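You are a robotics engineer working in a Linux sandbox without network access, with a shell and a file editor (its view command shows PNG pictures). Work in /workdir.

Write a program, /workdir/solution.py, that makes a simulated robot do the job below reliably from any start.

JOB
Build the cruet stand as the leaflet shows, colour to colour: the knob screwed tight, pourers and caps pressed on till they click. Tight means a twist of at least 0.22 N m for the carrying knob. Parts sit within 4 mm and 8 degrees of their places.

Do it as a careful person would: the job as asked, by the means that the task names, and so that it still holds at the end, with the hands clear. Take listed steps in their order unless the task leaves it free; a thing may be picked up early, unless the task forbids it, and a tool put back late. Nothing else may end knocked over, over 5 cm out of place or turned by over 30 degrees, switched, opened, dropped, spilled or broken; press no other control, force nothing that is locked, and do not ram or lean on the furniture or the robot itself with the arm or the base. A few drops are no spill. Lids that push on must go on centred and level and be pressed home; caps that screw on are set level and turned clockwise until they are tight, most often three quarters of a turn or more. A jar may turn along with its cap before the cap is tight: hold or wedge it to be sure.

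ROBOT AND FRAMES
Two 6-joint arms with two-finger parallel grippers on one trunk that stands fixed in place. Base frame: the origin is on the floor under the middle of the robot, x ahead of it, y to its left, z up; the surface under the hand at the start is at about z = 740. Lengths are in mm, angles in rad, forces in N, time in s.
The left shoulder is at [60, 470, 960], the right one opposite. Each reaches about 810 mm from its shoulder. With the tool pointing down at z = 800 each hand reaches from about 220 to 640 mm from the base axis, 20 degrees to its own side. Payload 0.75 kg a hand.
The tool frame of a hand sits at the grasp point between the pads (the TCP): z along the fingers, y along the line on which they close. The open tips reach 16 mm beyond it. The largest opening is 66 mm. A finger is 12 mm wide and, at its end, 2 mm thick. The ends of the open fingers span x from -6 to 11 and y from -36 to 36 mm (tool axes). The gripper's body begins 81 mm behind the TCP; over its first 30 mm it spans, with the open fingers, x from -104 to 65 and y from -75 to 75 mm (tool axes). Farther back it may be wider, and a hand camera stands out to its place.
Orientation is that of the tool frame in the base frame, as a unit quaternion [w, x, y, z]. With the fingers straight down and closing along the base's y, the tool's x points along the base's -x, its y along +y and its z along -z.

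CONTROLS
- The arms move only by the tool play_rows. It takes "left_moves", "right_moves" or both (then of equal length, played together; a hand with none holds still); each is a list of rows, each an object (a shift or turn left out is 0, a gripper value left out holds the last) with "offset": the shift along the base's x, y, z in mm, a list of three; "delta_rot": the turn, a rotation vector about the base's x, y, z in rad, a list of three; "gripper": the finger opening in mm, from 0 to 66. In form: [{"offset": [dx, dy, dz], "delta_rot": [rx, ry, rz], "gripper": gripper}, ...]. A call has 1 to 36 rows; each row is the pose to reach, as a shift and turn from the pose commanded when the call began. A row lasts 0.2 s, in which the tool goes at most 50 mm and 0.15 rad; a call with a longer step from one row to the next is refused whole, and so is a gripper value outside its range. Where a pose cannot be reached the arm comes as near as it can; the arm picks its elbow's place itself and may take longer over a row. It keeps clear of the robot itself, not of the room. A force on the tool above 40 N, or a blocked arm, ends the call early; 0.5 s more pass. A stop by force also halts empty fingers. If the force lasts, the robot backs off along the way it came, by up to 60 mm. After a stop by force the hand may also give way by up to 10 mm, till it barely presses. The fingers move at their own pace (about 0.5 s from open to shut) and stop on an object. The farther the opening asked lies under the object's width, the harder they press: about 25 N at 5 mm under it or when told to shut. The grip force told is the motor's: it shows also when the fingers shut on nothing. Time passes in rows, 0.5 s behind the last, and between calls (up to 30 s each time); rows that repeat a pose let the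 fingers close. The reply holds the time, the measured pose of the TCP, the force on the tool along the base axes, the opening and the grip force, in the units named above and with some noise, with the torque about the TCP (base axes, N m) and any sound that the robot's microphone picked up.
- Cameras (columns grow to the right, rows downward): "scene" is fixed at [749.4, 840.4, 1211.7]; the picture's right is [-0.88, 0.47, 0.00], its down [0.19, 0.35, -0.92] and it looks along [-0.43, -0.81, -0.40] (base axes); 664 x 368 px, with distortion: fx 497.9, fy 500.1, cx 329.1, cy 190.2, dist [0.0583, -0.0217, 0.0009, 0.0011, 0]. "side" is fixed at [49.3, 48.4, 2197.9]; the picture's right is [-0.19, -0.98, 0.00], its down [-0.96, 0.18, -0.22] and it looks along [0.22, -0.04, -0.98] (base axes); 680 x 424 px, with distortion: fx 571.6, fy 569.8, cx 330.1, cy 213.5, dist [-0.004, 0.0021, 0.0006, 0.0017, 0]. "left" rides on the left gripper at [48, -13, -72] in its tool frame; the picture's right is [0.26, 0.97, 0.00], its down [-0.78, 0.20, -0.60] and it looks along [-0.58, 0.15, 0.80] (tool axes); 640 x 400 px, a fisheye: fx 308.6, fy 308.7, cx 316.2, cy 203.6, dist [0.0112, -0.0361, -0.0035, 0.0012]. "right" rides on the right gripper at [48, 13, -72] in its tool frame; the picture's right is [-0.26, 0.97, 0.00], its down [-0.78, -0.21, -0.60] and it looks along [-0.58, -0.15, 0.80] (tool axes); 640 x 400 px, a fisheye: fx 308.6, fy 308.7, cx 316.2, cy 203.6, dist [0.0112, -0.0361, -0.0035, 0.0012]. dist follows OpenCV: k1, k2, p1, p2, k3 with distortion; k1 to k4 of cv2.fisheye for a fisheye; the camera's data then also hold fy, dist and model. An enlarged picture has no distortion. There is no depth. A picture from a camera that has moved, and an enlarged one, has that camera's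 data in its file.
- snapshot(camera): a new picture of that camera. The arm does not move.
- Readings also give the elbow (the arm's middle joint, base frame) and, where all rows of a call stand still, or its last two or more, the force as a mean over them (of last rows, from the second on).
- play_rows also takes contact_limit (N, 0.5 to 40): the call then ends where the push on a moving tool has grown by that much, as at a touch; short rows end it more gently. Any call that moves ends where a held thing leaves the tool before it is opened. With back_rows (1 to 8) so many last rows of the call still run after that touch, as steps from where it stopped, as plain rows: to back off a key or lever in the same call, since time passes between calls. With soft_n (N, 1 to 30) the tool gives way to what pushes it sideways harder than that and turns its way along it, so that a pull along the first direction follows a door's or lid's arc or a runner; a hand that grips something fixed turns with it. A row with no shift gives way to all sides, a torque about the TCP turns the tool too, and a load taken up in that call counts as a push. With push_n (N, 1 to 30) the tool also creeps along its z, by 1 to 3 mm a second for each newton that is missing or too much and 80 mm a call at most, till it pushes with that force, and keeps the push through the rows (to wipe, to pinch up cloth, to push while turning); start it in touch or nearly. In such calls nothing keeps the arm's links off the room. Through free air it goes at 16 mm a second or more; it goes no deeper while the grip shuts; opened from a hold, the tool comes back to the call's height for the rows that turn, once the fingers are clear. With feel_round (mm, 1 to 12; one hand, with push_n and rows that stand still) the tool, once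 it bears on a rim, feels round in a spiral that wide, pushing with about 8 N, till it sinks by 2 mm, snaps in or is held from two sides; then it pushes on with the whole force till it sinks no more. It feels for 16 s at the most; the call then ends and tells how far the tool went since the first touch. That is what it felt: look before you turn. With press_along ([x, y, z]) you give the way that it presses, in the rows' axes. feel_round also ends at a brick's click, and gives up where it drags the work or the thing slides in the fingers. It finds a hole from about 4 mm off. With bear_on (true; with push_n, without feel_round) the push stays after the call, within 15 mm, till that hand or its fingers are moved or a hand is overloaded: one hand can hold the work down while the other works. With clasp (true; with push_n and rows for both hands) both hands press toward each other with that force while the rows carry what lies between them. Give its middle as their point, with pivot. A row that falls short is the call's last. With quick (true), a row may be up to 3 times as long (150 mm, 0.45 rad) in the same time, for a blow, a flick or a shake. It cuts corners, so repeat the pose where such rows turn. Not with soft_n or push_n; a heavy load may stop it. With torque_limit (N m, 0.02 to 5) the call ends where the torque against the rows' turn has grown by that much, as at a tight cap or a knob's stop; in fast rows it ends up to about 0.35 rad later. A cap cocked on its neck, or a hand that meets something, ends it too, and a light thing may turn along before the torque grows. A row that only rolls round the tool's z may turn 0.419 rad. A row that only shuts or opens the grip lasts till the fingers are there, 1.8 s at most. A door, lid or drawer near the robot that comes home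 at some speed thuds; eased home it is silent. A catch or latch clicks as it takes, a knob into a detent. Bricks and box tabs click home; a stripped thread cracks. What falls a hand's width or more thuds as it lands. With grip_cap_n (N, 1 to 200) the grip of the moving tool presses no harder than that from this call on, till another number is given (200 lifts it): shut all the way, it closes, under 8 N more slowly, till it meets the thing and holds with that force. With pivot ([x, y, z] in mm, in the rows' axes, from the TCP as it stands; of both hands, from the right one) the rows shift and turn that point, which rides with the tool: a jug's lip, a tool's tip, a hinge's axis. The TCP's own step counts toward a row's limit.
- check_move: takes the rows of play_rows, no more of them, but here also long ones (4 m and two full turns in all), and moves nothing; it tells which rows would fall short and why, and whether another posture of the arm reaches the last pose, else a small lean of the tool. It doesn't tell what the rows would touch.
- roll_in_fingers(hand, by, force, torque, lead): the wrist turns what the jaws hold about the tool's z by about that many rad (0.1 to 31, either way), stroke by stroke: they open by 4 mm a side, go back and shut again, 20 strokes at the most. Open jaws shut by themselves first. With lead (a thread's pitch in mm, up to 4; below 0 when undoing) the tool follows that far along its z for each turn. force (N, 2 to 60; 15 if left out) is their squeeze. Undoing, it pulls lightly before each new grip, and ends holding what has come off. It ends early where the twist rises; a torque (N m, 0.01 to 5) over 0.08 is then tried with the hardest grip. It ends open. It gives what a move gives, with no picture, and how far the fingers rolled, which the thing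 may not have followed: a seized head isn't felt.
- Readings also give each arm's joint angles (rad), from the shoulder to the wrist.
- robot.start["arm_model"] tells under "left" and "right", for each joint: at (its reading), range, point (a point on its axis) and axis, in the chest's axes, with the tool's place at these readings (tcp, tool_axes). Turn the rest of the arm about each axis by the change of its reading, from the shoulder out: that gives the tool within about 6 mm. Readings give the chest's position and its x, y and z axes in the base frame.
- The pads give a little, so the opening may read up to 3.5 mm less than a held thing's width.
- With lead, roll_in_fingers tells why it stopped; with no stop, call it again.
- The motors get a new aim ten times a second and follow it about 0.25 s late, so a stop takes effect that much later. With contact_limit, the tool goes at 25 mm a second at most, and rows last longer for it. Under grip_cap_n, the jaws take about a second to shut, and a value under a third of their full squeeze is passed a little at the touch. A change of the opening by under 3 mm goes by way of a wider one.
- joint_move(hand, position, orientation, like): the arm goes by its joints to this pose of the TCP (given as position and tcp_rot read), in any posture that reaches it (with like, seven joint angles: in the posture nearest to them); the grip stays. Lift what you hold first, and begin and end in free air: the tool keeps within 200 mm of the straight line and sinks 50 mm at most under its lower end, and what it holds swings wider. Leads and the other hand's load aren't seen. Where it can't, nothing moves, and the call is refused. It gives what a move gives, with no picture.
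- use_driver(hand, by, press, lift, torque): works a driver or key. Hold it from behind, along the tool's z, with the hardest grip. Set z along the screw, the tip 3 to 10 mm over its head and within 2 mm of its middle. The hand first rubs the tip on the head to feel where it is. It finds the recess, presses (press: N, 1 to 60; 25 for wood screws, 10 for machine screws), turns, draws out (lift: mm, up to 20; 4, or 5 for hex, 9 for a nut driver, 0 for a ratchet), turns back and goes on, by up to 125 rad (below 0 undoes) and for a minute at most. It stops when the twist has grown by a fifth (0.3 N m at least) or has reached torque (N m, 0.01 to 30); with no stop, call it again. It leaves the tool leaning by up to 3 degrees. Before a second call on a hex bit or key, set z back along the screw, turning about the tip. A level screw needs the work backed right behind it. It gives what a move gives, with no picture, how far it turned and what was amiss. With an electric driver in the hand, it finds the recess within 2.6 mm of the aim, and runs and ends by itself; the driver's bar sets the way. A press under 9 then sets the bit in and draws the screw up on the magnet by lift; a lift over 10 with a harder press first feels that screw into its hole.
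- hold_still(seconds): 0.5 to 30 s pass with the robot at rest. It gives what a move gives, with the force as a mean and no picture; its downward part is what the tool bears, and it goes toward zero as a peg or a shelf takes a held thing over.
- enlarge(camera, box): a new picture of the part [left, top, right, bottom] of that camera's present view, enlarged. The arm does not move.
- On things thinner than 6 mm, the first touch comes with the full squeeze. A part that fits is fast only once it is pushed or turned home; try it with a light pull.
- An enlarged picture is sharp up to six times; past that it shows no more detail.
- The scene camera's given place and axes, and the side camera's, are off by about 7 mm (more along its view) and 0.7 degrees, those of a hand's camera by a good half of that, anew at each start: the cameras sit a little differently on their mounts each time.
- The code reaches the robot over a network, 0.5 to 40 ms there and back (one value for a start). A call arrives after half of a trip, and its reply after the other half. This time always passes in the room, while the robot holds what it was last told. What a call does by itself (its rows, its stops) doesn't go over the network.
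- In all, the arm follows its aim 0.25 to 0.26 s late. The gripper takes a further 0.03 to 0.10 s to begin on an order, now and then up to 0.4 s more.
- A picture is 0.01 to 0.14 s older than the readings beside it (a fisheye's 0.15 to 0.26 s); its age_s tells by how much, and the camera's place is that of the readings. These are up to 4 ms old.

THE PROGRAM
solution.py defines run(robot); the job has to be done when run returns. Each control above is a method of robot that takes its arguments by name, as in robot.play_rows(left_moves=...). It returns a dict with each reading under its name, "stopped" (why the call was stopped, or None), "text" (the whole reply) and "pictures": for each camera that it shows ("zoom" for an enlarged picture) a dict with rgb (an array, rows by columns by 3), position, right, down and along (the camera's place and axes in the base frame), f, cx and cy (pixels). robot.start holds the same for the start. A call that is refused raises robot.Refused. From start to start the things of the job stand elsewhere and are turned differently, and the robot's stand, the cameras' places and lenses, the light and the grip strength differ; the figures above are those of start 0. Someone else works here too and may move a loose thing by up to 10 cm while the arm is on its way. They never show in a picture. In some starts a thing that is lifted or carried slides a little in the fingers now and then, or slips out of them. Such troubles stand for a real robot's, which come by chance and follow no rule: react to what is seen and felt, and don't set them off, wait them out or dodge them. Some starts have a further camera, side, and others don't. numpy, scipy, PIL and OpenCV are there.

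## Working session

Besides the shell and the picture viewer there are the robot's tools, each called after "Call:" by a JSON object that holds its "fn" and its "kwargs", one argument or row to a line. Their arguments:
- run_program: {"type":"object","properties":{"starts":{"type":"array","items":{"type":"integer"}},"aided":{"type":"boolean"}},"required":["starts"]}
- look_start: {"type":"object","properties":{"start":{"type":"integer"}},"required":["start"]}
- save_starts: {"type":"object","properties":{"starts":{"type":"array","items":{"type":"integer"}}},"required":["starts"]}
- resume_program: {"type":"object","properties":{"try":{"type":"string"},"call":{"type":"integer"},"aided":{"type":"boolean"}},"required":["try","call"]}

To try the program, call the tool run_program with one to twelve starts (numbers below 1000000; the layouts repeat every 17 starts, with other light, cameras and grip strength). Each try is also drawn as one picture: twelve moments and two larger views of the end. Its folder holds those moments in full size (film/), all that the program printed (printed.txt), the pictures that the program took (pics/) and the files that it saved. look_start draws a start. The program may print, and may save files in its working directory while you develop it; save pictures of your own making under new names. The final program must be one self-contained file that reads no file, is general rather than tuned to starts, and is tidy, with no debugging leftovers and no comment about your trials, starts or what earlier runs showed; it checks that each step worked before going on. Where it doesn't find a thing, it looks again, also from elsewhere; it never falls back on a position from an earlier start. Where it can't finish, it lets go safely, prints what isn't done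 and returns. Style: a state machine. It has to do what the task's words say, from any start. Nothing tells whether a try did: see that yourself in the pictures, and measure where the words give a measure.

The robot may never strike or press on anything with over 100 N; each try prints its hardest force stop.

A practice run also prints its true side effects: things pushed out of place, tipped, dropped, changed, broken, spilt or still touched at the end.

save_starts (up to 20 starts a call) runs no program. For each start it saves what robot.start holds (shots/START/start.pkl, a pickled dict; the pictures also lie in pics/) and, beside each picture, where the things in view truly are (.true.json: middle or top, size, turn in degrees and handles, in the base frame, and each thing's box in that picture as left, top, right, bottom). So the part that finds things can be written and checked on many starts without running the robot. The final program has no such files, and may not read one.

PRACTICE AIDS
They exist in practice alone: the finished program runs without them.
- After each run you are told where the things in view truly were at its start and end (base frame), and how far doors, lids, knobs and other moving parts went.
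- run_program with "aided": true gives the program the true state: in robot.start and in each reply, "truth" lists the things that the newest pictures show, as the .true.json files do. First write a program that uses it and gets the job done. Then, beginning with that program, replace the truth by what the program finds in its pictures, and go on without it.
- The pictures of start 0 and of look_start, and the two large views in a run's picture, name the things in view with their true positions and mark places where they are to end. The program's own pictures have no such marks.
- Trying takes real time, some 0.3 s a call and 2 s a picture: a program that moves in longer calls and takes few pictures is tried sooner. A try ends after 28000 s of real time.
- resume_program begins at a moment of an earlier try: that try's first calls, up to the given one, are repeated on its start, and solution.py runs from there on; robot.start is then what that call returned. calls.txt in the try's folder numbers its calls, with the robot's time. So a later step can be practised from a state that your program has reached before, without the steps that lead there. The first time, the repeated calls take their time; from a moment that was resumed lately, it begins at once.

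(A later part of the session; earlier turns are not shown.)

```bash
cd /workdir; sed -n '536,650p' runs/027_start277/log.txt | cut -c1-190; ls runs/027_start277/look | awk -F_ '$1>740' | grep jpg | tr '\n' ' '
```

```text
 749 1095.1 == CHOOSE red pourer real 1657
 749 1095.1 == LOOK green cap real 1657
 752 1101.1 look | green cap m0.77 d[-0.4 -0.3 -0.3] t0.2 | link [0. 0. 0.]
 752 1101.1 == REACH green cap real 1661
 752 1101.1 pick r1.6 l-45 h-90 w14 True
 755 1107.6 reach | green cap m0.43/0.75/0.11 d[-0.3 -0.4 -0.2] t0.5 | link [ 0.8  0.9 -0.4]
 755 1107.6 SETBACK the green cap is not to be seen
 755 1107.6 == RECOVER green cap real 1670
 755 1107.6 == SEARCH green cap real 1670
 843 1210.9 calib (np.float64(0.22643368600299318), 707) sta0.00 cru0.54 cru0.54 cru0.62 cru0.71 col0.53 kno0.76 pou0.76 pou0.78 pou0.77 pou0.70 gua0.79 col0.88 was0.79 cap0.92 cap0.93 cap0.
 843 1210.9 == CHOOSE green cap real 1770
 843 1210.9 == LOOK green cap real 1770
 846 1219.7 look | green cap m0.79 d[-0.5 -0.1 -0.3] t0.0 | link [0. 0. 0.]
 846 1219.7 == REACH green cap real 1775
 846 1219.7 pick r2.7 l54 h106 w14 True
 849 1228.6 reach | green cap m0.66/0.79/0.51 d[ 0.1  0.1 -0.2] t0.4 | link [-0.3 -0.1 -0.1]
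 849 1228.6 == GRASP green cap real 1783
 850 1230.0 grasp miss [-1.2 -0.1 -9.4]
 851 1231.0 grasp miss [-0.9  0.2 -5. ]
 852 1231.9 grasp miss [-0.9  0.1 -1.5]
 853 1232.8 grasp miss [-0.6 -0.  -0.1]
 854 1233.9 closed 19.0 23.7 14
 854 1233.9 SETBACK the fingers missed the green cap
 854 1233.9 == RECOVER green cap real 1787
 856 1236.0 == CHOOSE green cap real 1789
 856 1236.0 == LOOK blue cap real 1789
 859 1240.8 look | blue cap m0.50 d[ 1.1 -0.  -0.6] t90.5 | link [0. 0. 0.]
 859 1240.8 SETBACK the ends of the blue cap cannot be told apart from here
 859 1240.8 == RECOVER blue cap real 1793
 859 1240.8 == SEARCH blue cap real 1793
 978 1387.1 calib (np.float64(0.22643368600299318), 707) sta0.00 cru0.54 cru0.54 cru0.62 cru0.71 col0.53 kno0.76 pou0.76 pou0.78 pou0.77 pou0.70 gua0.79 col0.88 was0.79 cap0.66 cap0.93 cap0.
 978 1387.1 == CHOOSE blue cap real 1924
 978 1387.1 == LOOK blue cap real 1924
 981 1398.1 look | blue cap m0.55 d[ 0.6 -0.3 -0.7] t90.4 | link [0. 0. 0.]
 981 1398.1 SETBACK the ends of the blue cap cannot be told apart from here
 981 1398.1 == RECOVER blue cap real 1930
 981 1398.1 == CHOOSE blue cap real 1930
 981 1398.1 == LOOK yellow cap real 1930
 984 1406.5 look | yellow cap m0.87 d[-0.5 -0.2  0.1] t0.2 | link [0. 0. 0.]
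 984 1406.5 == REACH yellow cap real 1936
 984 1406.5 pick r2.1 l-45 h29 w14 True
 987 1413.3 reach | yellow cap m0.90/0.87/0.90 d[0.1 0.5 0.8] t0.3 | link [-0.3 -0.5 -1.1]
 987 1413.3 == GRASP yellow cap real 1944
 988 1414.7 grasp miss [-0.8  0.9 -9.6]
 989 1415.7 grasp miss [-0.6  0.1 -5.5]
 990 1416.6 grasp miss [-0.4 -0.5 -1. ]
 991 1417.5 grasp miss [-0.9  0.7  0.3]
 992 1418.6 closed 13.4 24.6 14
 993 1420.2 == CARRY yellow cap real 1949
 993 1420.2 place r1.1 l-45 h8 w14
 993 1420.2 watch l-0.8 l54 h-100 w0
 996 1426.1 stand | stand m0.73 d[-0.3 -0.5  0.8] t0.1 
 998 1438.6 == ALIGN yellow cap real 1967
1001 1439.6 measure | yellow cap m0.92/0.92/0.89 d[-0.6 -0.4  0.4] t1.0 | yellow pourer m0.93/0.91/0.89 d[-0.4  1.5 -0. ] t0.0 | link [0.6 0.6 0.3]
1003 1441.9 lower 21 aimed 24.81 [  0.1   0.5 -23.6] [1.2, 0.4, 4.6]
1004 1442.8 lower 21 aimed 21.31 [  0.2   0.2 -20.8] [0.5, 1.8, 3.9]
1007 1443.9 measure | yellow cap m0.94/0.92/0.92 d[-0.2 -0.5  0.1] t0.3 | yellow pourer m0.93/0.89/0.92 d[-0.2 -0.5 -0. ] t0.0 | link [0.8 0.6 0.3]
1007 1443.9 == INSERT yellow cap real 1977
1008 1445.0 lower 5 aimed 17.1 [  0.1  -0.5 -17.3] [1.3, 1.5, 3.4]
1009 1445.9 lower 5 aimed 13.6 [  0.   -0.6 -14.2] [0.6, 1.9, 4.3]
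1010 1446.8 lower 5 aimed 10.1 [  0.6   0.1 -10.9] [1.0, 1.9, 3.8]
1011 1447.8 lower 5 aimed 6.6 [ 0.3 -0.4 -7.8] [1.3, 2.2, 4.1]
1012 1448.7 lower 5 aimed 3.1 [ 0.4 -0.3 -4.2] [0.7, -0.9, 4.1]
1015 1449.7 measure | yellow cap m0.93/0.91/0.92 d[-0.4 -0.4 -0. ] t0.4 | yellow pourer m0.93/0.85/0.93 d[-0.6 -0.5 -0. ] t0.0 | link [0.7 1.5 0.5]
1015 1449.7 gate 12 1 [ 0.4  0.  -3. ]
1015 1449.7 == PRESS yellow cap real 1988
1016 1450.9 press 5 [ 0.3  0.1 -1.5] [-4.8, -10.5, 3.8]
1017 1451.8 !! play_rows ['heard: snap']
1017 1451.8 press 8 [ 0.5 -0.1 -0.3] [6.0, 7.7, 14.0]
1017 1451.8 == RELEASE yellow cap real 1992
1020 1455.4 == CHECK yellow cap real 1996
1023 1456.4 check | yellow cap m0.93/0.88/0.96 d[-0.1 -1.   0.3] t0.2 | yellow pourer m0.95/0.89/0.94 d[-0.1 -1.  -0. ] t0.1 | link [0.9 1.8 0.7]
1023 1456.4 checked [ 0.1  0.  -0.3] 0.23
1023 1456.4 == CHOOSE yellow cap real 2000
1023 1456.4 == LOOK green cap real 2000
1026 1463.2 look | green cap m0.73 d[-0.6  0.2 -0.5] t0.1 | link [0. 0. 0.]
1026 1463.2 == REACH green cap real 2005
1026 1463.2 pick r3.7 l54 h100 w14 True
1029 1469.7 reach | green cap m0.61/0.73/0.47 d[ 0.4 -0.1 -0.1] t0.5 | link [-0.6  0.2 -0.5]
1029 1469.7 == GRASP green cap real 2013
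1030 1471.2 grasp miss [-0.5  0.2 -9. ]
1031 1472.1 grasp miss [-0.3 -0.  -5. ]
1032 1473.0 grasp miss [ 0.7 -0.1 -0.7]
1033 1474.0 grasp miss [-0.9  0.1  0.1]
1034 1475.1 closed 18.8 23.9 14
1034 1475.1 SETBACK the fingers missed the green cap
1034 1475.1 == RECOVER green cap real 2018
1036 1477.1 == CHOOSE green cap real 2020
1036 1477.1 == LOOK green cap real 2020
1039 1482.0 look | green cap m0.70 d[-0.4 -0.1 -0.1] t0.6 | link [0. 0. 0.]
1039 1482.0 == REACH green cap real 2024
1039 1482.0 pick r3.7 l53 h98 w14 True
1042 1488.2 reach | green cap m0.60/0.70/0.47 d[ 0.  -0.1 -0. ] t0.8 | link [ 0.   0.3 -0.3]
1042 1488.2 == GRASP green cap real 2031
1043 1489.7 grasp miss [-0.7  0.4 -8.2]
1044 1490.6 grasp miss [-0.5  0.3 -4.9]
1045 1491.5 grasp miss [ 0.2  0.2 -1.1]
1046 1492.4 grasp miss [ 0.2  0.2 -0. ]
1047 1493.6 closed 18.9 24.0 14
1047 1493.6 SETBACK the fingers missed the green cap
1047 1493.6 == RECOVER green cap real 2036
1049 1495.6 == CHOOSE green cap real 2038
1049 1495.6 == LOOK blue cap real 2038
1052 1499.5 look | blue cap m0.53 d[-1.7  1.5 -0.4] t90.3 | link [0. 0. 0.]
1052 1499.5 SETBACK the ends of the blue cap cannot be told apart from here
1052 1499.5 == RECOVER blue cap real 2042
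1052 1499.5 == SEARCH blue cap real 2042
1140 1603.8 calib (np.float64(0.22643368600299318), 707) sta0.00 cru0.54 cru0.54 cru0.62 cru0.71 col0.53 kno0.76 pou0.76 pou0.95 pou0.77 pou0.70 gua0.79 col0.88 was0.79 cap0.60 cap0.93 cap0.
1140 1603.8 == CHOOSE blue cap real 2138
1140 1603.8 == LOOK blue cap real 2138
1143 1613.0 look | blue cap m0.50 d[-1.1 -0.1 -0.2] t96.1 | link [0. 0. 0.]
1143 1613.0 == REACH blue cap real 2143
1143 1613.0 pick r3.3 l-6 h161 w14 True
1146 1618.4 reach | blue cap m0.49/0.50/0.48 d[ 2.9 -0.3 -4.1] t83.6 | link [ 1.1 -0.2  0.9]
1146 1618.4 == GRASP blue cap real 2149
0741_measure.jpg 0749_check.jpg 0752_look.jpg 0755_reach.jpg 0846_look.jpg 0849_reach.jpg 0859_look.jpg 0981_look.jpg 0984_look.jpg 0987_reach.jpg 0996_stand.jpg 1001_measure.jpg 1007_measure.jpg 1015_measure.jpg 1023_check.jpg 1026_look.jpg 1029_reach.jpg 1039_look.jpg 1042_reach.jpg 1052_look.jpg 1143_look.jpg 1146_reach.jpg 1155_stand.jpg 1159_measure.jpg 1165_measure.jpg 1174_measure.jpg 1185_measure.jpg 1197_measure.jpg 1209_measure.jpg 1213_stand.jpg 1217_measure.jpg 1224_measure.jpg 1232_measure.jpg 1244_measure.jpg 1256_measure.jpg 1268_measure.jpg 1272_stand.jpg 1276_measure.jpg 1282_measure.jpg 1291_measure.jpg 1303_measure.jpg 1315_measure.jpg 1326_measure.jpg 1341_look.jpg 1344_reach.jpg 1354_look.jpg 1357_reach.jpg 1366_look.jpg 1369_reach.jpg 1381_stand.jpg 1385_measure.jpg 1391_measure.jpg 1399_measure.jpg 1407_check.jpg 1410_look.jpg 1414_reach.jpg 1424_look.jpg 1427_reach.jpg 1437_look.jpg 1528_look.jpg 1531_reach.jpg 1540_stand.jpg 1544_measure.jpg 1550_measure.jpg 1558_measure.jpg 1567_check.jpg 1570_look.jpg 1573_reach.jpg 1583_look.jpg 1586_reach.jpg 1596_look.jpg 1600_reach.jpg 1699_look.jpg 1702_reach.jpg 1711_stand.jpg 1715_measure.jpg 1722_measure.jpg 1729_measure.jpg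 1737_check.jpg 1742_inspect.jpg 
```

```bash
cd /workdir; L=runs/027_start277/look; python dev/m.py 400 4 $L/0752_look.jpg $L/0755_reach.jpg $L/0846_look.jpg $L/0849_reach.jpg $L/0859_look.jpg $L/0981_look.jpg $L/1026_look.jpg $L/1029_reach.jpg $L/1143_look.jpg $L/1146_reach.jpg $L/1699_look.jpg $L/1702_reach.jpg; cat dev/m.py
```

```text
import sys,cv2,numpy as np
size=int(sys.argv[1]); cols=int(sys.argv[2]); T=[]
for f in sys.argv[3:]:
    im=cv2.imread(f)
    for t in np.hsplit(im,im.shape[1]//im.shape[0]):
        t=cv2.resize(t,(size,size),interpolation=cv2.INTER_AREA); cv2.putText(t,f.split('/')[-1][:-4],(4,14),0,.5,(255,255,255),1); T.append(t)
T+=[T[0]*0]*(-len(T)%cols)
cv2.imwrite('/workdir/dev/a.png',np.vstack([np.hstack(T[i:i+cols]) for i in range(0,len(T),cols)]))
```

View /workdir/dev/a.png

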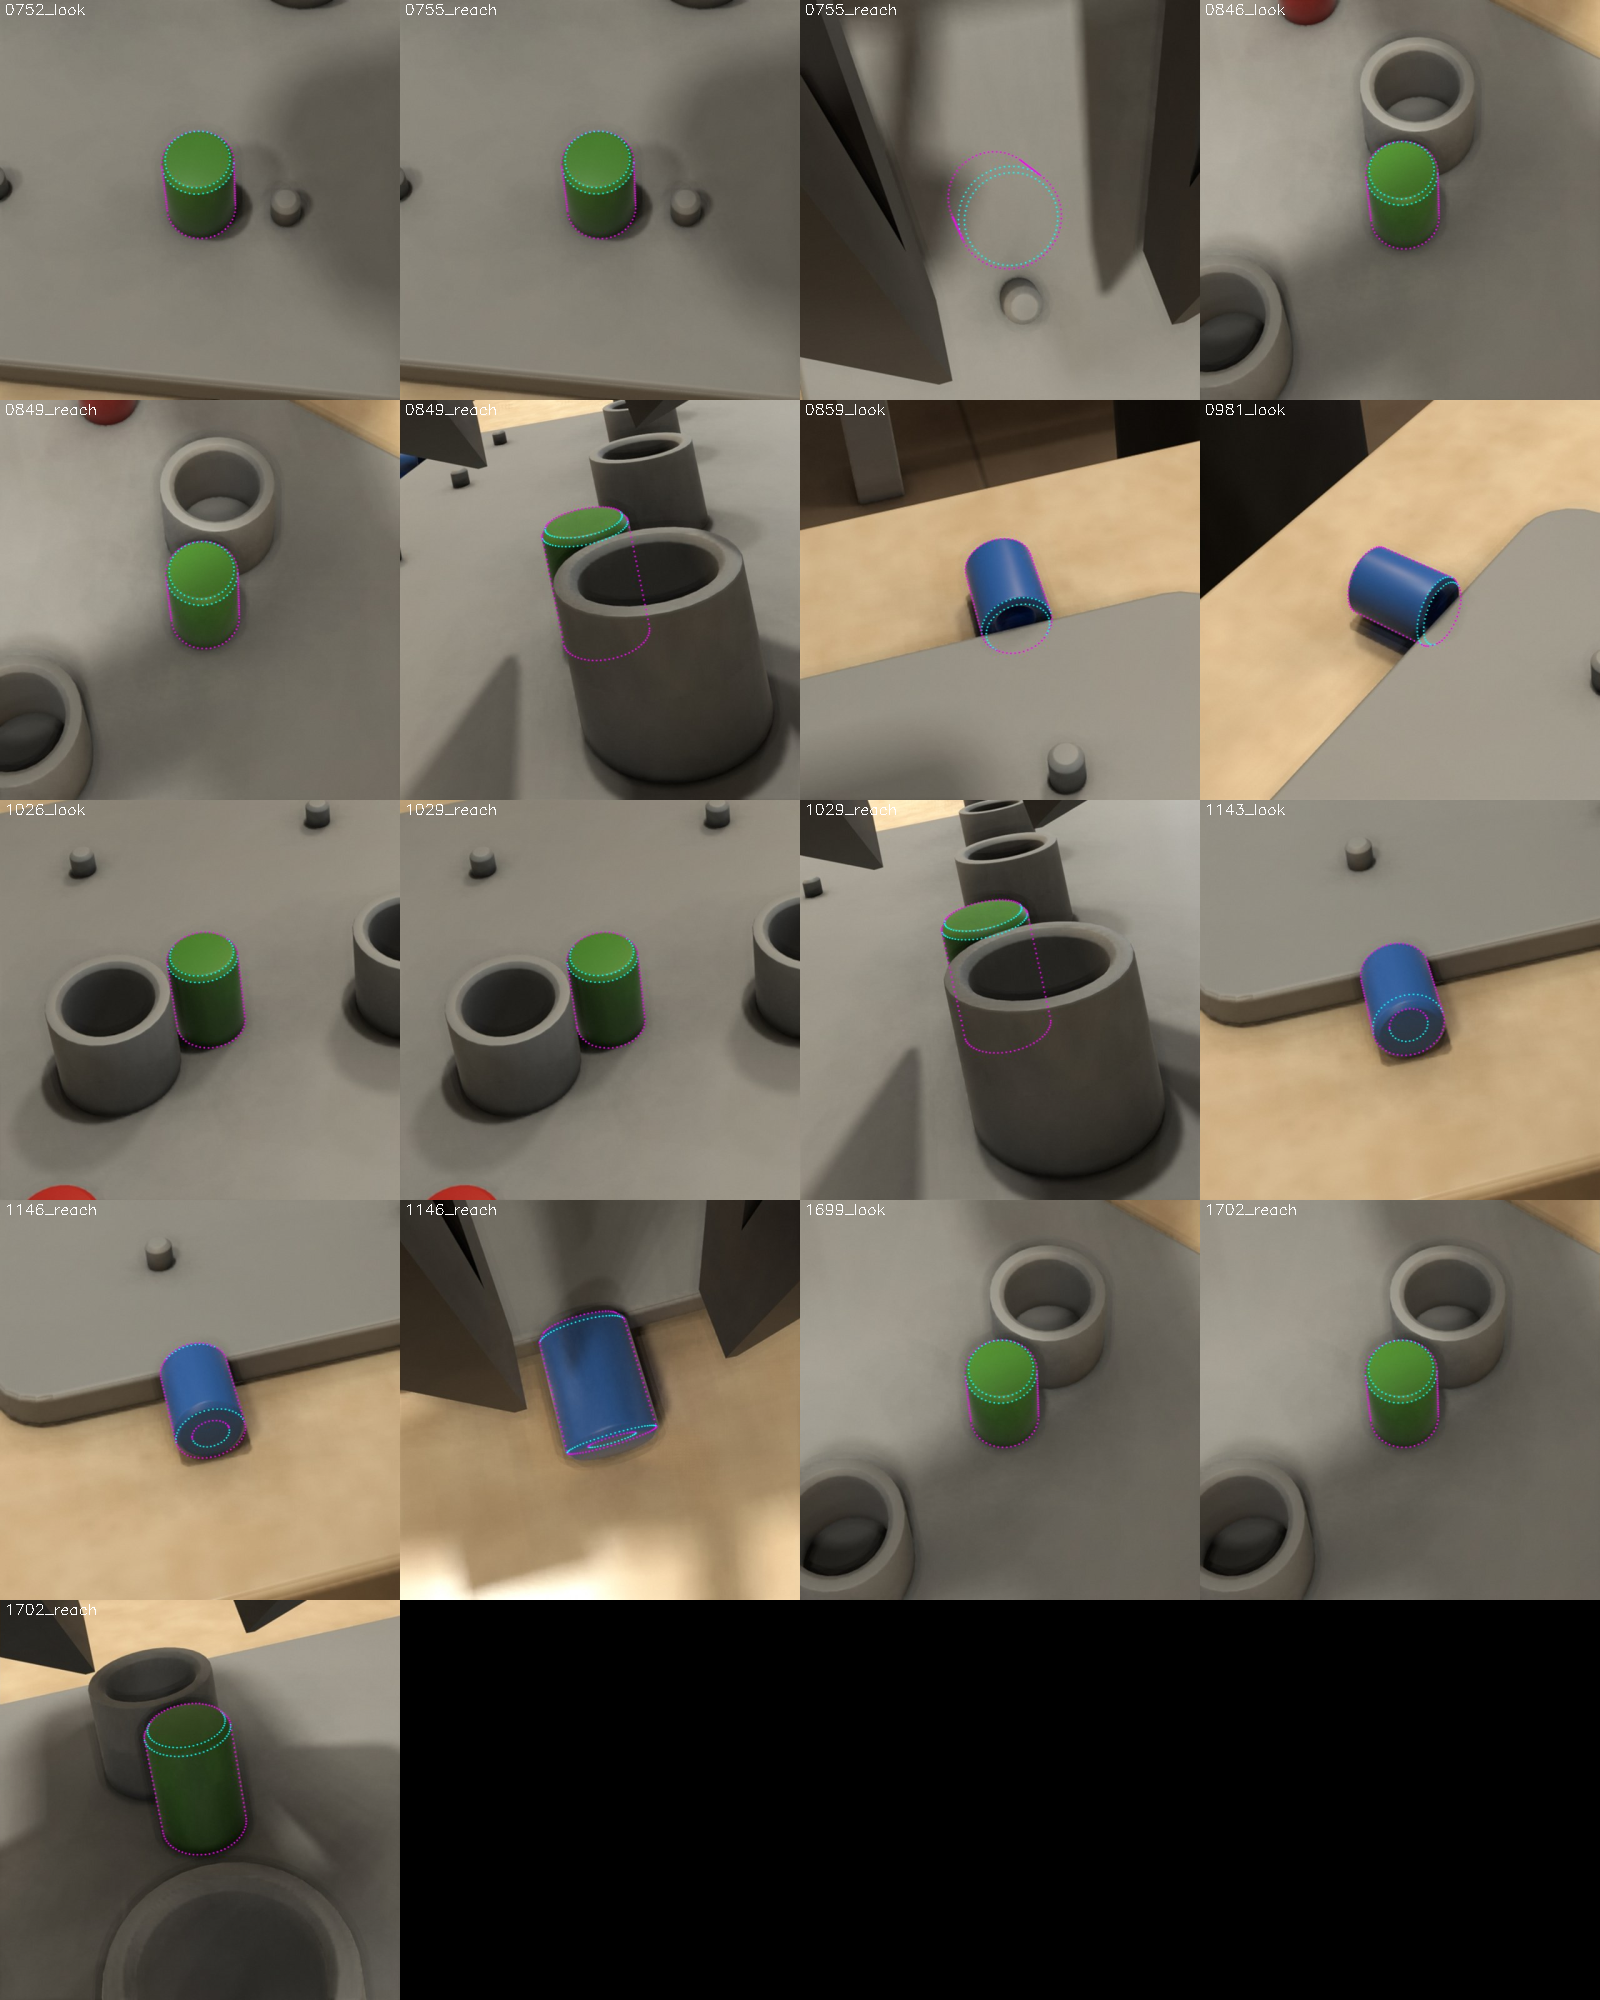

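```bash
cd /workdir; cat src/e_find.py src/f_scene.py
```

```text
# --------------------------------------------------------------------------- finding things

# The tilts, in degrees, at which a part can come to rest.
RESTING_TILTS = {"stand": [0], "cruet": [0, 90], "column": [0, 90], "knob": [0, 83, 180],
                 "pourer": [0, 55, 70, 90, 110], "collar": [0, 28, 90], "washer": [0], "cap": [0, 90]}
SURE = 0.6  # a match that needs no second thought
LOOSE, UPRIGHT = np.array([8, 8, 5, 0.2, 0.2, 0.2]), np.array([3, 3, 1, 0.002, 0.002, 0.05])


class Evidence:
    """What a set of wide views tells about the space over the table, on a grid."""

    CORNER = np.array([150.0, -740.0, TABLE_Z + 2])
    EXTENT = np.array([720, 1440, 100])
    CELL, FINE = 4.0, 2.0

    def __init__(self, views):
        self.views = views

    def flatten(self, view, image, z, cell):
        """The picture thrown onto a level plane; rows run along x, columns along y."""
        scale = len(image) / len(view.rgb)
        lens = np.r_[np.c_[np.eye(2) * view.f, view.centre] * scale, [UP]]
        plane = np.c_[[0, cell, 0], [cell, 0, 0], np.r_[self.CORNER[:2], z] - view.eye]
        return cv2.warpPerspective(image, lens @ view.pose[:3, :3].T @ plane,
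                                   (self.EXTENT[1::-1] / cell).astype(int),
                                   flags=cv2.INTER_LINEAR | cv2.WARP_INVERSE_MAP)

    def table_colour(self):
        rgb = np.vstack([self.flatten(v, v.rgb * v.clear_mask[..., None], TABLE_Z, 10)[17:50, 20:125]
                         for v in self.views]).reshape(-1, 3).astype(float)
        rgb = rgb[rgb[:, 0] > 70]
        warmth = rgb[:, 0] / (rgb[:, 2] + 1)
        low, high = np.percentile(warmth, [55, 92])
        return np.median(rgb[(warmth > low) & (warmth < high)], 0)

    @cached_property
    def votes(self):
        """For each colour and cell, the share of the views that see that colour there."""
        shape = (self.EXTENT / self.CELL).astype(int)
        total = np.zeros((shape[2], 3, *shape[:2], 3), np.float32)
        for view in self.views:
            rgb = view.pyramid[1] * view.arm.gain.astype(np.float32)
            layers = np.dstack(likeness(rgb, *TINTS) + [np.ones_like(rgb[..., 0])])
            layers = (layers * 255).astype(np.uint8) * view.clear_mask[::2, ::2, None]
            for k, image in enumerate(np.dsplit(layers, 3)):
                image = image.copy()
                for level, z in zip(total, self.CORNER[2] + self.CELL * np.arange(shape[2])):
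                    cv2.accumulate(self.flatten(view, image, z, self.CELL), level[k])
        total = total.transpose(1, 4, 2, 3, 0).reshape(9, *shape)
        return dict(zip(TINTS, total[:-1] / (total[-1] + 100)))

    def strokes(self, z):
        """The edges that the views agree on at a height; a complex number holds twice their angle."""
        total, count = 0, 1
        for view in self.views:
            grey = np.log(view.rgb.mean(2, dtype=np.float32) + 15)
            flat = self.flatten(view, grey, z, self.FINE)
            seen = cv2.erode(self.flatten(view, view.clear_mask, z, self.FINE), np.ones((5, 5)))
            slope = (cv2.Sobel(flat, -1, 0, 1) + 1j * cv2.Sobel(flat, -1, 1, 0)) ** 2
            total, count = total + seen * slope / (abs(slope) + 0.1), count + seen
        return total / count

    def flat_places(self, part, z, yaws):
        """For each fine cell, the best match of the part's outline from above, and its yaw."""
        points, tangents = [np.vstack(rows) for rows in list(zip(
            *[piece.edges(1e5 * UP, self.FINE) for piece in part.pieces if piece.weight == 1]))[:2]]
        spectrum, scores = fft.fft2(self.strokes(z)), []
        for yaw in yaws:
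            stencil = np.zeros_like(spectrum)
            cells = np.round(-points @ rot_z(yaw).T / self.FINE).astype(int)
            np.add.at(stencil, (cells[:, 0], cells[:, 1]),
                      -((tangents[:, 0] - 1j * tangents[:, 1]) * np.exp(-1j * yaw)) ** 2)
            scores.append(fft.ifft2(spectrum * fft.fft2(stencil)).real / len(points))
        return np.max(scores, 0), yaws[np.argmax(scores, 0)]

    def flat_poses(self, part, foot_z, top, yaws, count, apart):
        scores, best_yaw = self.flat_places(part, foot_z + top, yaws)
        for _ in range(count):
            cell = np.unravel_index(scores.argmax(), scores.shape)
            yield scores[cell], frame(np.r_[self.CORNER[:2] + np.multiply(cell, self.FINE), foot_z],
                                      rot_z(best_yaw[cell]))
            cv2.circle(scores, (int(cell[1]), int(cell[0])), int(apart / self.FINE), -1, -1)

    def table_edges(self):
        """The x of the table's near edge and the y of its right edge."""
        strokes = self.strokes(TABLE_Z).real
        near = ndimage.maximum_filter1d(strokes[15:100, 100:620], 5, 0).sum(1).argmax() + 15
        right = ndimage.maximum_filter1d(-strokes[80:, :115], 3, 1).sum(0).argmax()
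        return self.CORNER[:2] + np.array([near, right]) * self.FINE

    def vote(self, colour, points):
        cells = ((points - self.CORNER) / self.CELL + 0.5).astype(np.int32)
        volume = self.votes[colour]
        return volume.take(np.ravel_multi_index(np.moveaxis(cells, -1, 0), volume.shape, "clip"))

    def colour_score(self, part, rot, feet):
        """How well the part's colours fill it, and no more than it, with its foot at these places."""
        inside, outside = [], []
        for colour, core, halo in colour_probes(part.kind, part.colour):
            inside.append(self.vote(colour, feet[:, None] + core @ rot.T).mean(1))
            outside.append(self.vote(colour, feet[:, None] + halo @ rot.T).mean(1))
        return np.prod(inside, 0) ** (1 / len(inside)) - 0.7 * np.mean(outside, 0)

    def coloured_poses(self, part, ground, count):
        """The likeliest resting poses of a part; ground(places) is the height that bears it."""
        colour, core, _ = colour_probes(part.kind, part.colour)[-1]
        width = max(1, round(np.ptp(core[:, 0]) / self.CELL / 2))
        near, around = [ndimage.uniform_filter(self.votes[colour], (w, w, 1)) for w in (width, 3 * width + 4)]
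        peaks = (near - around).max(2)
        spots = self.CORNER + self.CELL * np.c_[np.argwhere(np.isfinite(peaks)), np.zeros(peaks.size)]
        spots = spots[np.argsort(-peaks.ravel())[:4000]]
        spots[:, 2] = ground(spots)
        spots = spots[np.isfinite(spots[:, 2])][:400]
        found = []
        for tilt in np.radians(RESTING_TILTS[part.kind]):
            turns = 48 if part.kind == "stand" else 16 if 0 < tilt < 3 else 1
            for rot in [rot_z(k * 2 * np.pi / turns) @ rot_y(tilt) for k in range(turns)]:
                feet = spots - np.r_[(rot @ core.mean(0))[:2], (part.skin @ rot[2]).min()]
                scores = self.colour_score(part, rot, feet) + 0.04 * (tilt == 0)
                found += [(scores[k], frame(feet[k], rot), spots[k]) for k in np.argsort(-scores)[:120]]
        found.sort(key=lambda entry: -entry[0])
        chosen = []
        for score, pose, spot in found:
            if all(norm(at - spot) > 11 or other[:3, 2] @ pose[:3, 2] < 0.8 for _, other, at in chosen):
                chosen.append((score, pose, spot))
            if len(chosen) == count or score < found[0][0] - 0.25:
                break
        return [entry[:2] for entry in chosen]

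    def explain(self, part):
        """Take a found part's colours out of the votes."""
        reach = np.array([-1, 1])[:, None] * (part.radius + 10)
        low, high = np.clip((part.middle + reach - self.CORNER) / self.CELL, 0, self.EXTENT / self.CELL)
        cells = np.mgrid[tuple(map(slice, low.astype(int), high.astype(int)))].reshape(3, -1)
        local = apply(inverse(part.pose), self.CORNER + cells.T * self.CELL)
        for piece in part.pieces:
            distance = piece.distance(local)
            for colour, volume in self.votes.items():
                volume[tuple(cells[:, distance < (5 if colour == piece.colour else 0)])] = 0


@lru_cache(maxsize=None)
def colour_probes(kind, colour):
    """For each coloured piece of a part: its colour, points in it and points round the part."""
    part, probes = Part(kind, colour), []
    rng = np.random.default_rng(0)
    for piece in part.pieces:
        if piece.colour in TINTS:
            points = rng.uniform(piece.low - 10, piece.high + 10, (30000, 3))
            if kind == "cruet":  # the middle of its band is a white label
                points = points[abs(points[:, 2] - 44) > 18]
            clear = np.min([other.distance(points) for other in part.pieces], 0)
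            probes.append((piece.colour, points[piece.distance(points) < 0.1][:60],
                           points[(clear > 5) & (clear < 10)][:60]))
    return probes


def best_views(views, part, screens, count):
    """The views that show the part best, from different sides."""
    probes = apply(part.pose, part.skin[:: 1 + len(part.skin) // 20])
    worth = []
    for view in views:
        pixels = view.project(probes)[0].astype(np.float32)
        seen = cv2.remap(view.clear_mask, pixels[None], None, cv2.INTER_NEAREST)[0] > 0
        for screen in screens:
            if seen.any() and screen.may_hide(part, view.eye):
                seen &= ~screen.hides(probes, view.eye)
        worth.append(seen.mean() ** 2 * view.f / norm(part.middle - view.eye))
    worth, chosen = np.array(worth), []
    sights = unit(np.array([view.eye for view in views]) - part.middle)
    while len(chosen) < count and worth.max() > 0.05:
        chosen.append(views[worth.argmax()])
        worth *= np.minimum(1, norm(sights - sights[worth.argmax()]) / 0.7)
    return chosen


def upright(part):
    return turned(part.pose, rot_between(part.axis, UP), part.middle)


def reversed_pose(part):
    return part.pose @ frame(part.height * UP, rot_x(np.pi))


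def settle(part, views, screens, reach):
    """Fit a resting part to the views; one that is nearly upright is taken to be so."""
    fit({part: UPRIGHT * 2 if part.kind in ("stand", "tray") else LOOSE}, views, screens, reach, 0.3)
    if angle_between(part.axis, UP) < 0.9 / part.radius:
        part.pose = upright(part)
        fit({part: UPRIGHT}, views, screens, 0, 0.3)


def look_alikes(part):
    """Poses that leave the part's colour in about the same place: first its own and the reverse."""
    heart = colour_probes(part.kind, part.colour)[0][1][:, 2].mean() * UP
    rots = [np.eye(3), rot_x(np.pi)]
    if part.match < SURE and part.radius < 45:
        rots += [rot_between(UP, axis) for tilt in (0.8, 1.57, 2.35) for axis in ring(np.sin(tilt), np.cos(tilt), 8)]
    slides = (0, -5, 5) if part.radius < 45 else (0, -4, 4, -8, 8, -12, 12)
    return [part.pose @ frame(heart + slide * UP, rot) @ frame(-heart)
            for k, rot in enumerate(rots) for slide in (slides if k < 2 else (0,))]


def right_way_round(cap, view):
    """The cap's pose or its reverse, by whether its near end is smooth or hollow; None if that end hardly shows."""
    sight = view.eye - cap.middle
    facing = cap.axis @ unit(sight)
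    spokes = np.array([ring(radius, cap.height * (facing > 0), 16) for radius in np.linspace(1, 5.2, 15)])
    rgb = view.sample(view.project(apply(cap.pose, spokes))[0], 0.4 * view.f / norm(sight)) * view.arm.gain
    shades = np.log(rgb.sum(2) + 36)[:, likeness(rgb[-1], cap.colour)[0] > 0.5]
    if abs(facing) < 0.4 or shades.shape[1] < 7:
        return cap.pose if cap.axis[2] > 0.9 else None
    hollow = np.median(np.ptp(shades - np.linspace(shades[0], shades[-1], len(shades)), axis=0)) > 0.095
    return reversed_pose(cap) if hollow == (facing > 0) else cap.pose


def find_leaflet(views, points):
    """The leaflet's easel, from the points that were matched on its face and from its outline."""
    points = points[(points[:, 0] > 550) & (points[:, 0] < 950) & (abs(points[:, 2] - 890) < 135)]
    best = []
    for yaw in np.arange(-0.7, 0.7, 0.01):
        local = (points - TABLE_Z * UP) @ rot_z(yaw)
        foot = local[:, 0] - local[:, 2] * np.tan(np.radians(30))
        near = abs(foot - foot[:, None]) < 3
        members = near[near.sum(1).argmax()]
        if members.sum() > len(best):
            best = local[members]
            middle = np.percentile(best[:, 1], [2, 98]).mean()
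            pose = frame(rot_z(yaw) @ [foot[members].mean(), middle, TABLE_Z], rot_z(yaw))
    face = [Block([(z * np.tan(np.radians(30)) + x, y, z) for x in (-0.5, 0) for y in (-210, 210) for z in (6, 264)])]
    views = best_views(views, Body(face, pose), [], 5)
    boards = [Body(face, pose @ frame([0, y, 0])) for y in range(-72, 73, 12)]
    for board in boards:
        fit({board: np.array([3, 10, 1, 0.002, 0.002, 0.05])}, views, [], 9, 0.3)
    easel = [(x, y, z) for x, z in ((-2, 0), (153, 268), (190, 0)) for y in (-212, 212)]
    return Body([Block(easel)], max(boards, key=lambda board: board.match).pose)


class Scene:
    """Everything on the table, as last seen."""

    def __init__(self, views, points):
        evidence = Evidence(views)
        self.near_edge, self.right_edge = evidence.table_edges()
        self.leaflet = find_leaflet(views, points)
        self.table, deck, wall = [Body([Block.box(*sides)], frame()) for sides in (
            [(self.near_edge, 1000), (-900, 900), (600, TABLE_Z)],
            [(-300, 190), (-900, 900), (600, 836)],
            [(-300, 1000), (-1000, self.right_edge - 15), (600, 1600)])]
        self.fixtures = [self.leaflet, deck, wall]
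        self.stand = Part("stand")
        self.parts = [self.stand, *[Part("cruet", colour) for colour in COLOURS[::-1]],
                      Part("column"), Part("knob"), *[Part("pourer", colour) for colour in COLOURS],
                      Part("guard"), Part("collar"), Part("washer"),
                      *[Part("cap", colour) for colour in COLOURS]]
        self.trays = []
        self.find_trays(evidence)
        self.find(self.parts, evidence)

    def part(self, kind, colour=None):
        return next(p for p in self.parts if (p.kind, p.colour) == (kind, colour))

    def others(self, *parts):
        return [p for p in self.parts if p.pose is not None and p not in parts]

    @property
    def floors(self):
        return [self.table, *[Body(tray.pieces[:1], tray.pose) for tray in self.trays]]

    def ground(self, places):
        """The height of the table or tray under each place; infinite off the table."""
        heights = np.full(len(places), TABLE_Z)
        for tray in self.trays:
            local = apply(inverse(tray.pose), places)
            heights[(abs(local[:, :2]) < tray.bounds[1][:2]).all(1)] += TRAY_HEIGHT
        off = (places[:, 0] < self.near_edge) | (abs(places[:, 1] - self.right_edge - 595) > 595)
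        off |= self.leaflet.pieces[0].distance(apply(inverse(self.leaflet.pose), places) * [1, 1, 0] + UP) < 0
        return np.where(off, np.inf, heights)

    def lies_flat(self, part):
        return part.height < 4 and abs(part.foot[2] - self.ground(part.foot[None])[0]) < 3

    def find_trays(self, evidence):
        trays = []
        for _, pose in evidence.flat_poses(Part("tray"), TABLE_Z, TRAY_HEIGHT, np.arange(-0.4, 0.41, 0.02), 2, 270):
            shade = np.median([view.sample(view.project(apply(pose, ring(60, 8, 12)))[0][None], 2) * view.arm.gain
                               for view in best_views(evidence.views, Part("tray", None, pose), [], 4)])
            trays.append((shade, pose))
        trays.sort(key=lambda entry: entry[0])
        self.trays = [Part("tray", colour, pose) for colour, (_, pose) in zip(("grey", "white"), trays)]
        for tray in self.trays:
            settle(tray, best_views(evidence.views, tray, [], 6), [], 5)

    def confirm(self, part, evidence):
        """Whether the part is where it was, as far as these views can tell."""
        trial = part.at(part.pose)
        views = best_views(evidence.views, trial, self.others(part), 7)
        if len(views) < 3:
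            return True
        settle(trial, views, self.others(part), 5)
        if trial.match > SURE:
            part.pose = trial.pose
        return trial.match > SURE

    def find(self, parts, evidence):
        """Search the whole table for these parts. One that isn't found is left without a pose."""
        for part in parts:
            part.pose = None
        for known in self.others():
            evidence.explain(known)
        for part in parts:
            screens = self.others(part)
            self.take_likeliest(part, evidence, screens)
            if part.pose is None:
                continue
            if part.kind not in ("stand", "guard") and (part.match < SURE or part.axis[2] < 0.999):
                improve(part, look_alikes(part), lambda: settle(
                    part, best_views(evidence.views, part, screens, 7), screens, 9))
            if part.kind in ("column", "collar", "washer") and part.axis[2] < 0:
                part.pose = reversed_pose(part)
            evidence.explain(part)

    def take_likeliest(self, part, evidence, screens):
        if part.kind == "guard":
            poses = [found for z in (TABLE_Z, TABLE_Z + TRAY_HEIGHT) for found in
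                     evidence.flat_poses(part, z, 3, np.arange(0, np.pi / 2, 0.035), 3, 30)]
        else:
            poses = [found for lift in ((0, 8) if part.kind == "washer" else (0,)) for found in
                     evidence.coloured_poses(part, lambda places: self.ground(places) + lift, 20)]
        best = 0.15
        part.dbg = []  # DEV
        for score, pose in sorted(poses, key=lambda entry: -entry[0]):
            trial = part.at(pose)
            settle(trial, best_views(evidence.views, trial, screens, 7), screens, 9)
            if part.kind != "guard":
                score = evidence.colour_score(part, trial.pose[:3, :3], trial.foot[None])[0]
            merit = trial.match * np.sqrt(max(score, 0))
            part.dbg.append((round(float(score), 2), round(float(trial.match), 2), trial.middle.round(), round(float(trial.axis[2]), 2)))  # DEV
            if merit > best:
                best, part.pose, part.match = merit, trial.pose, trial.match
                if trial.match > SURE and trial.axis[2] > 0.999:
                    break
```

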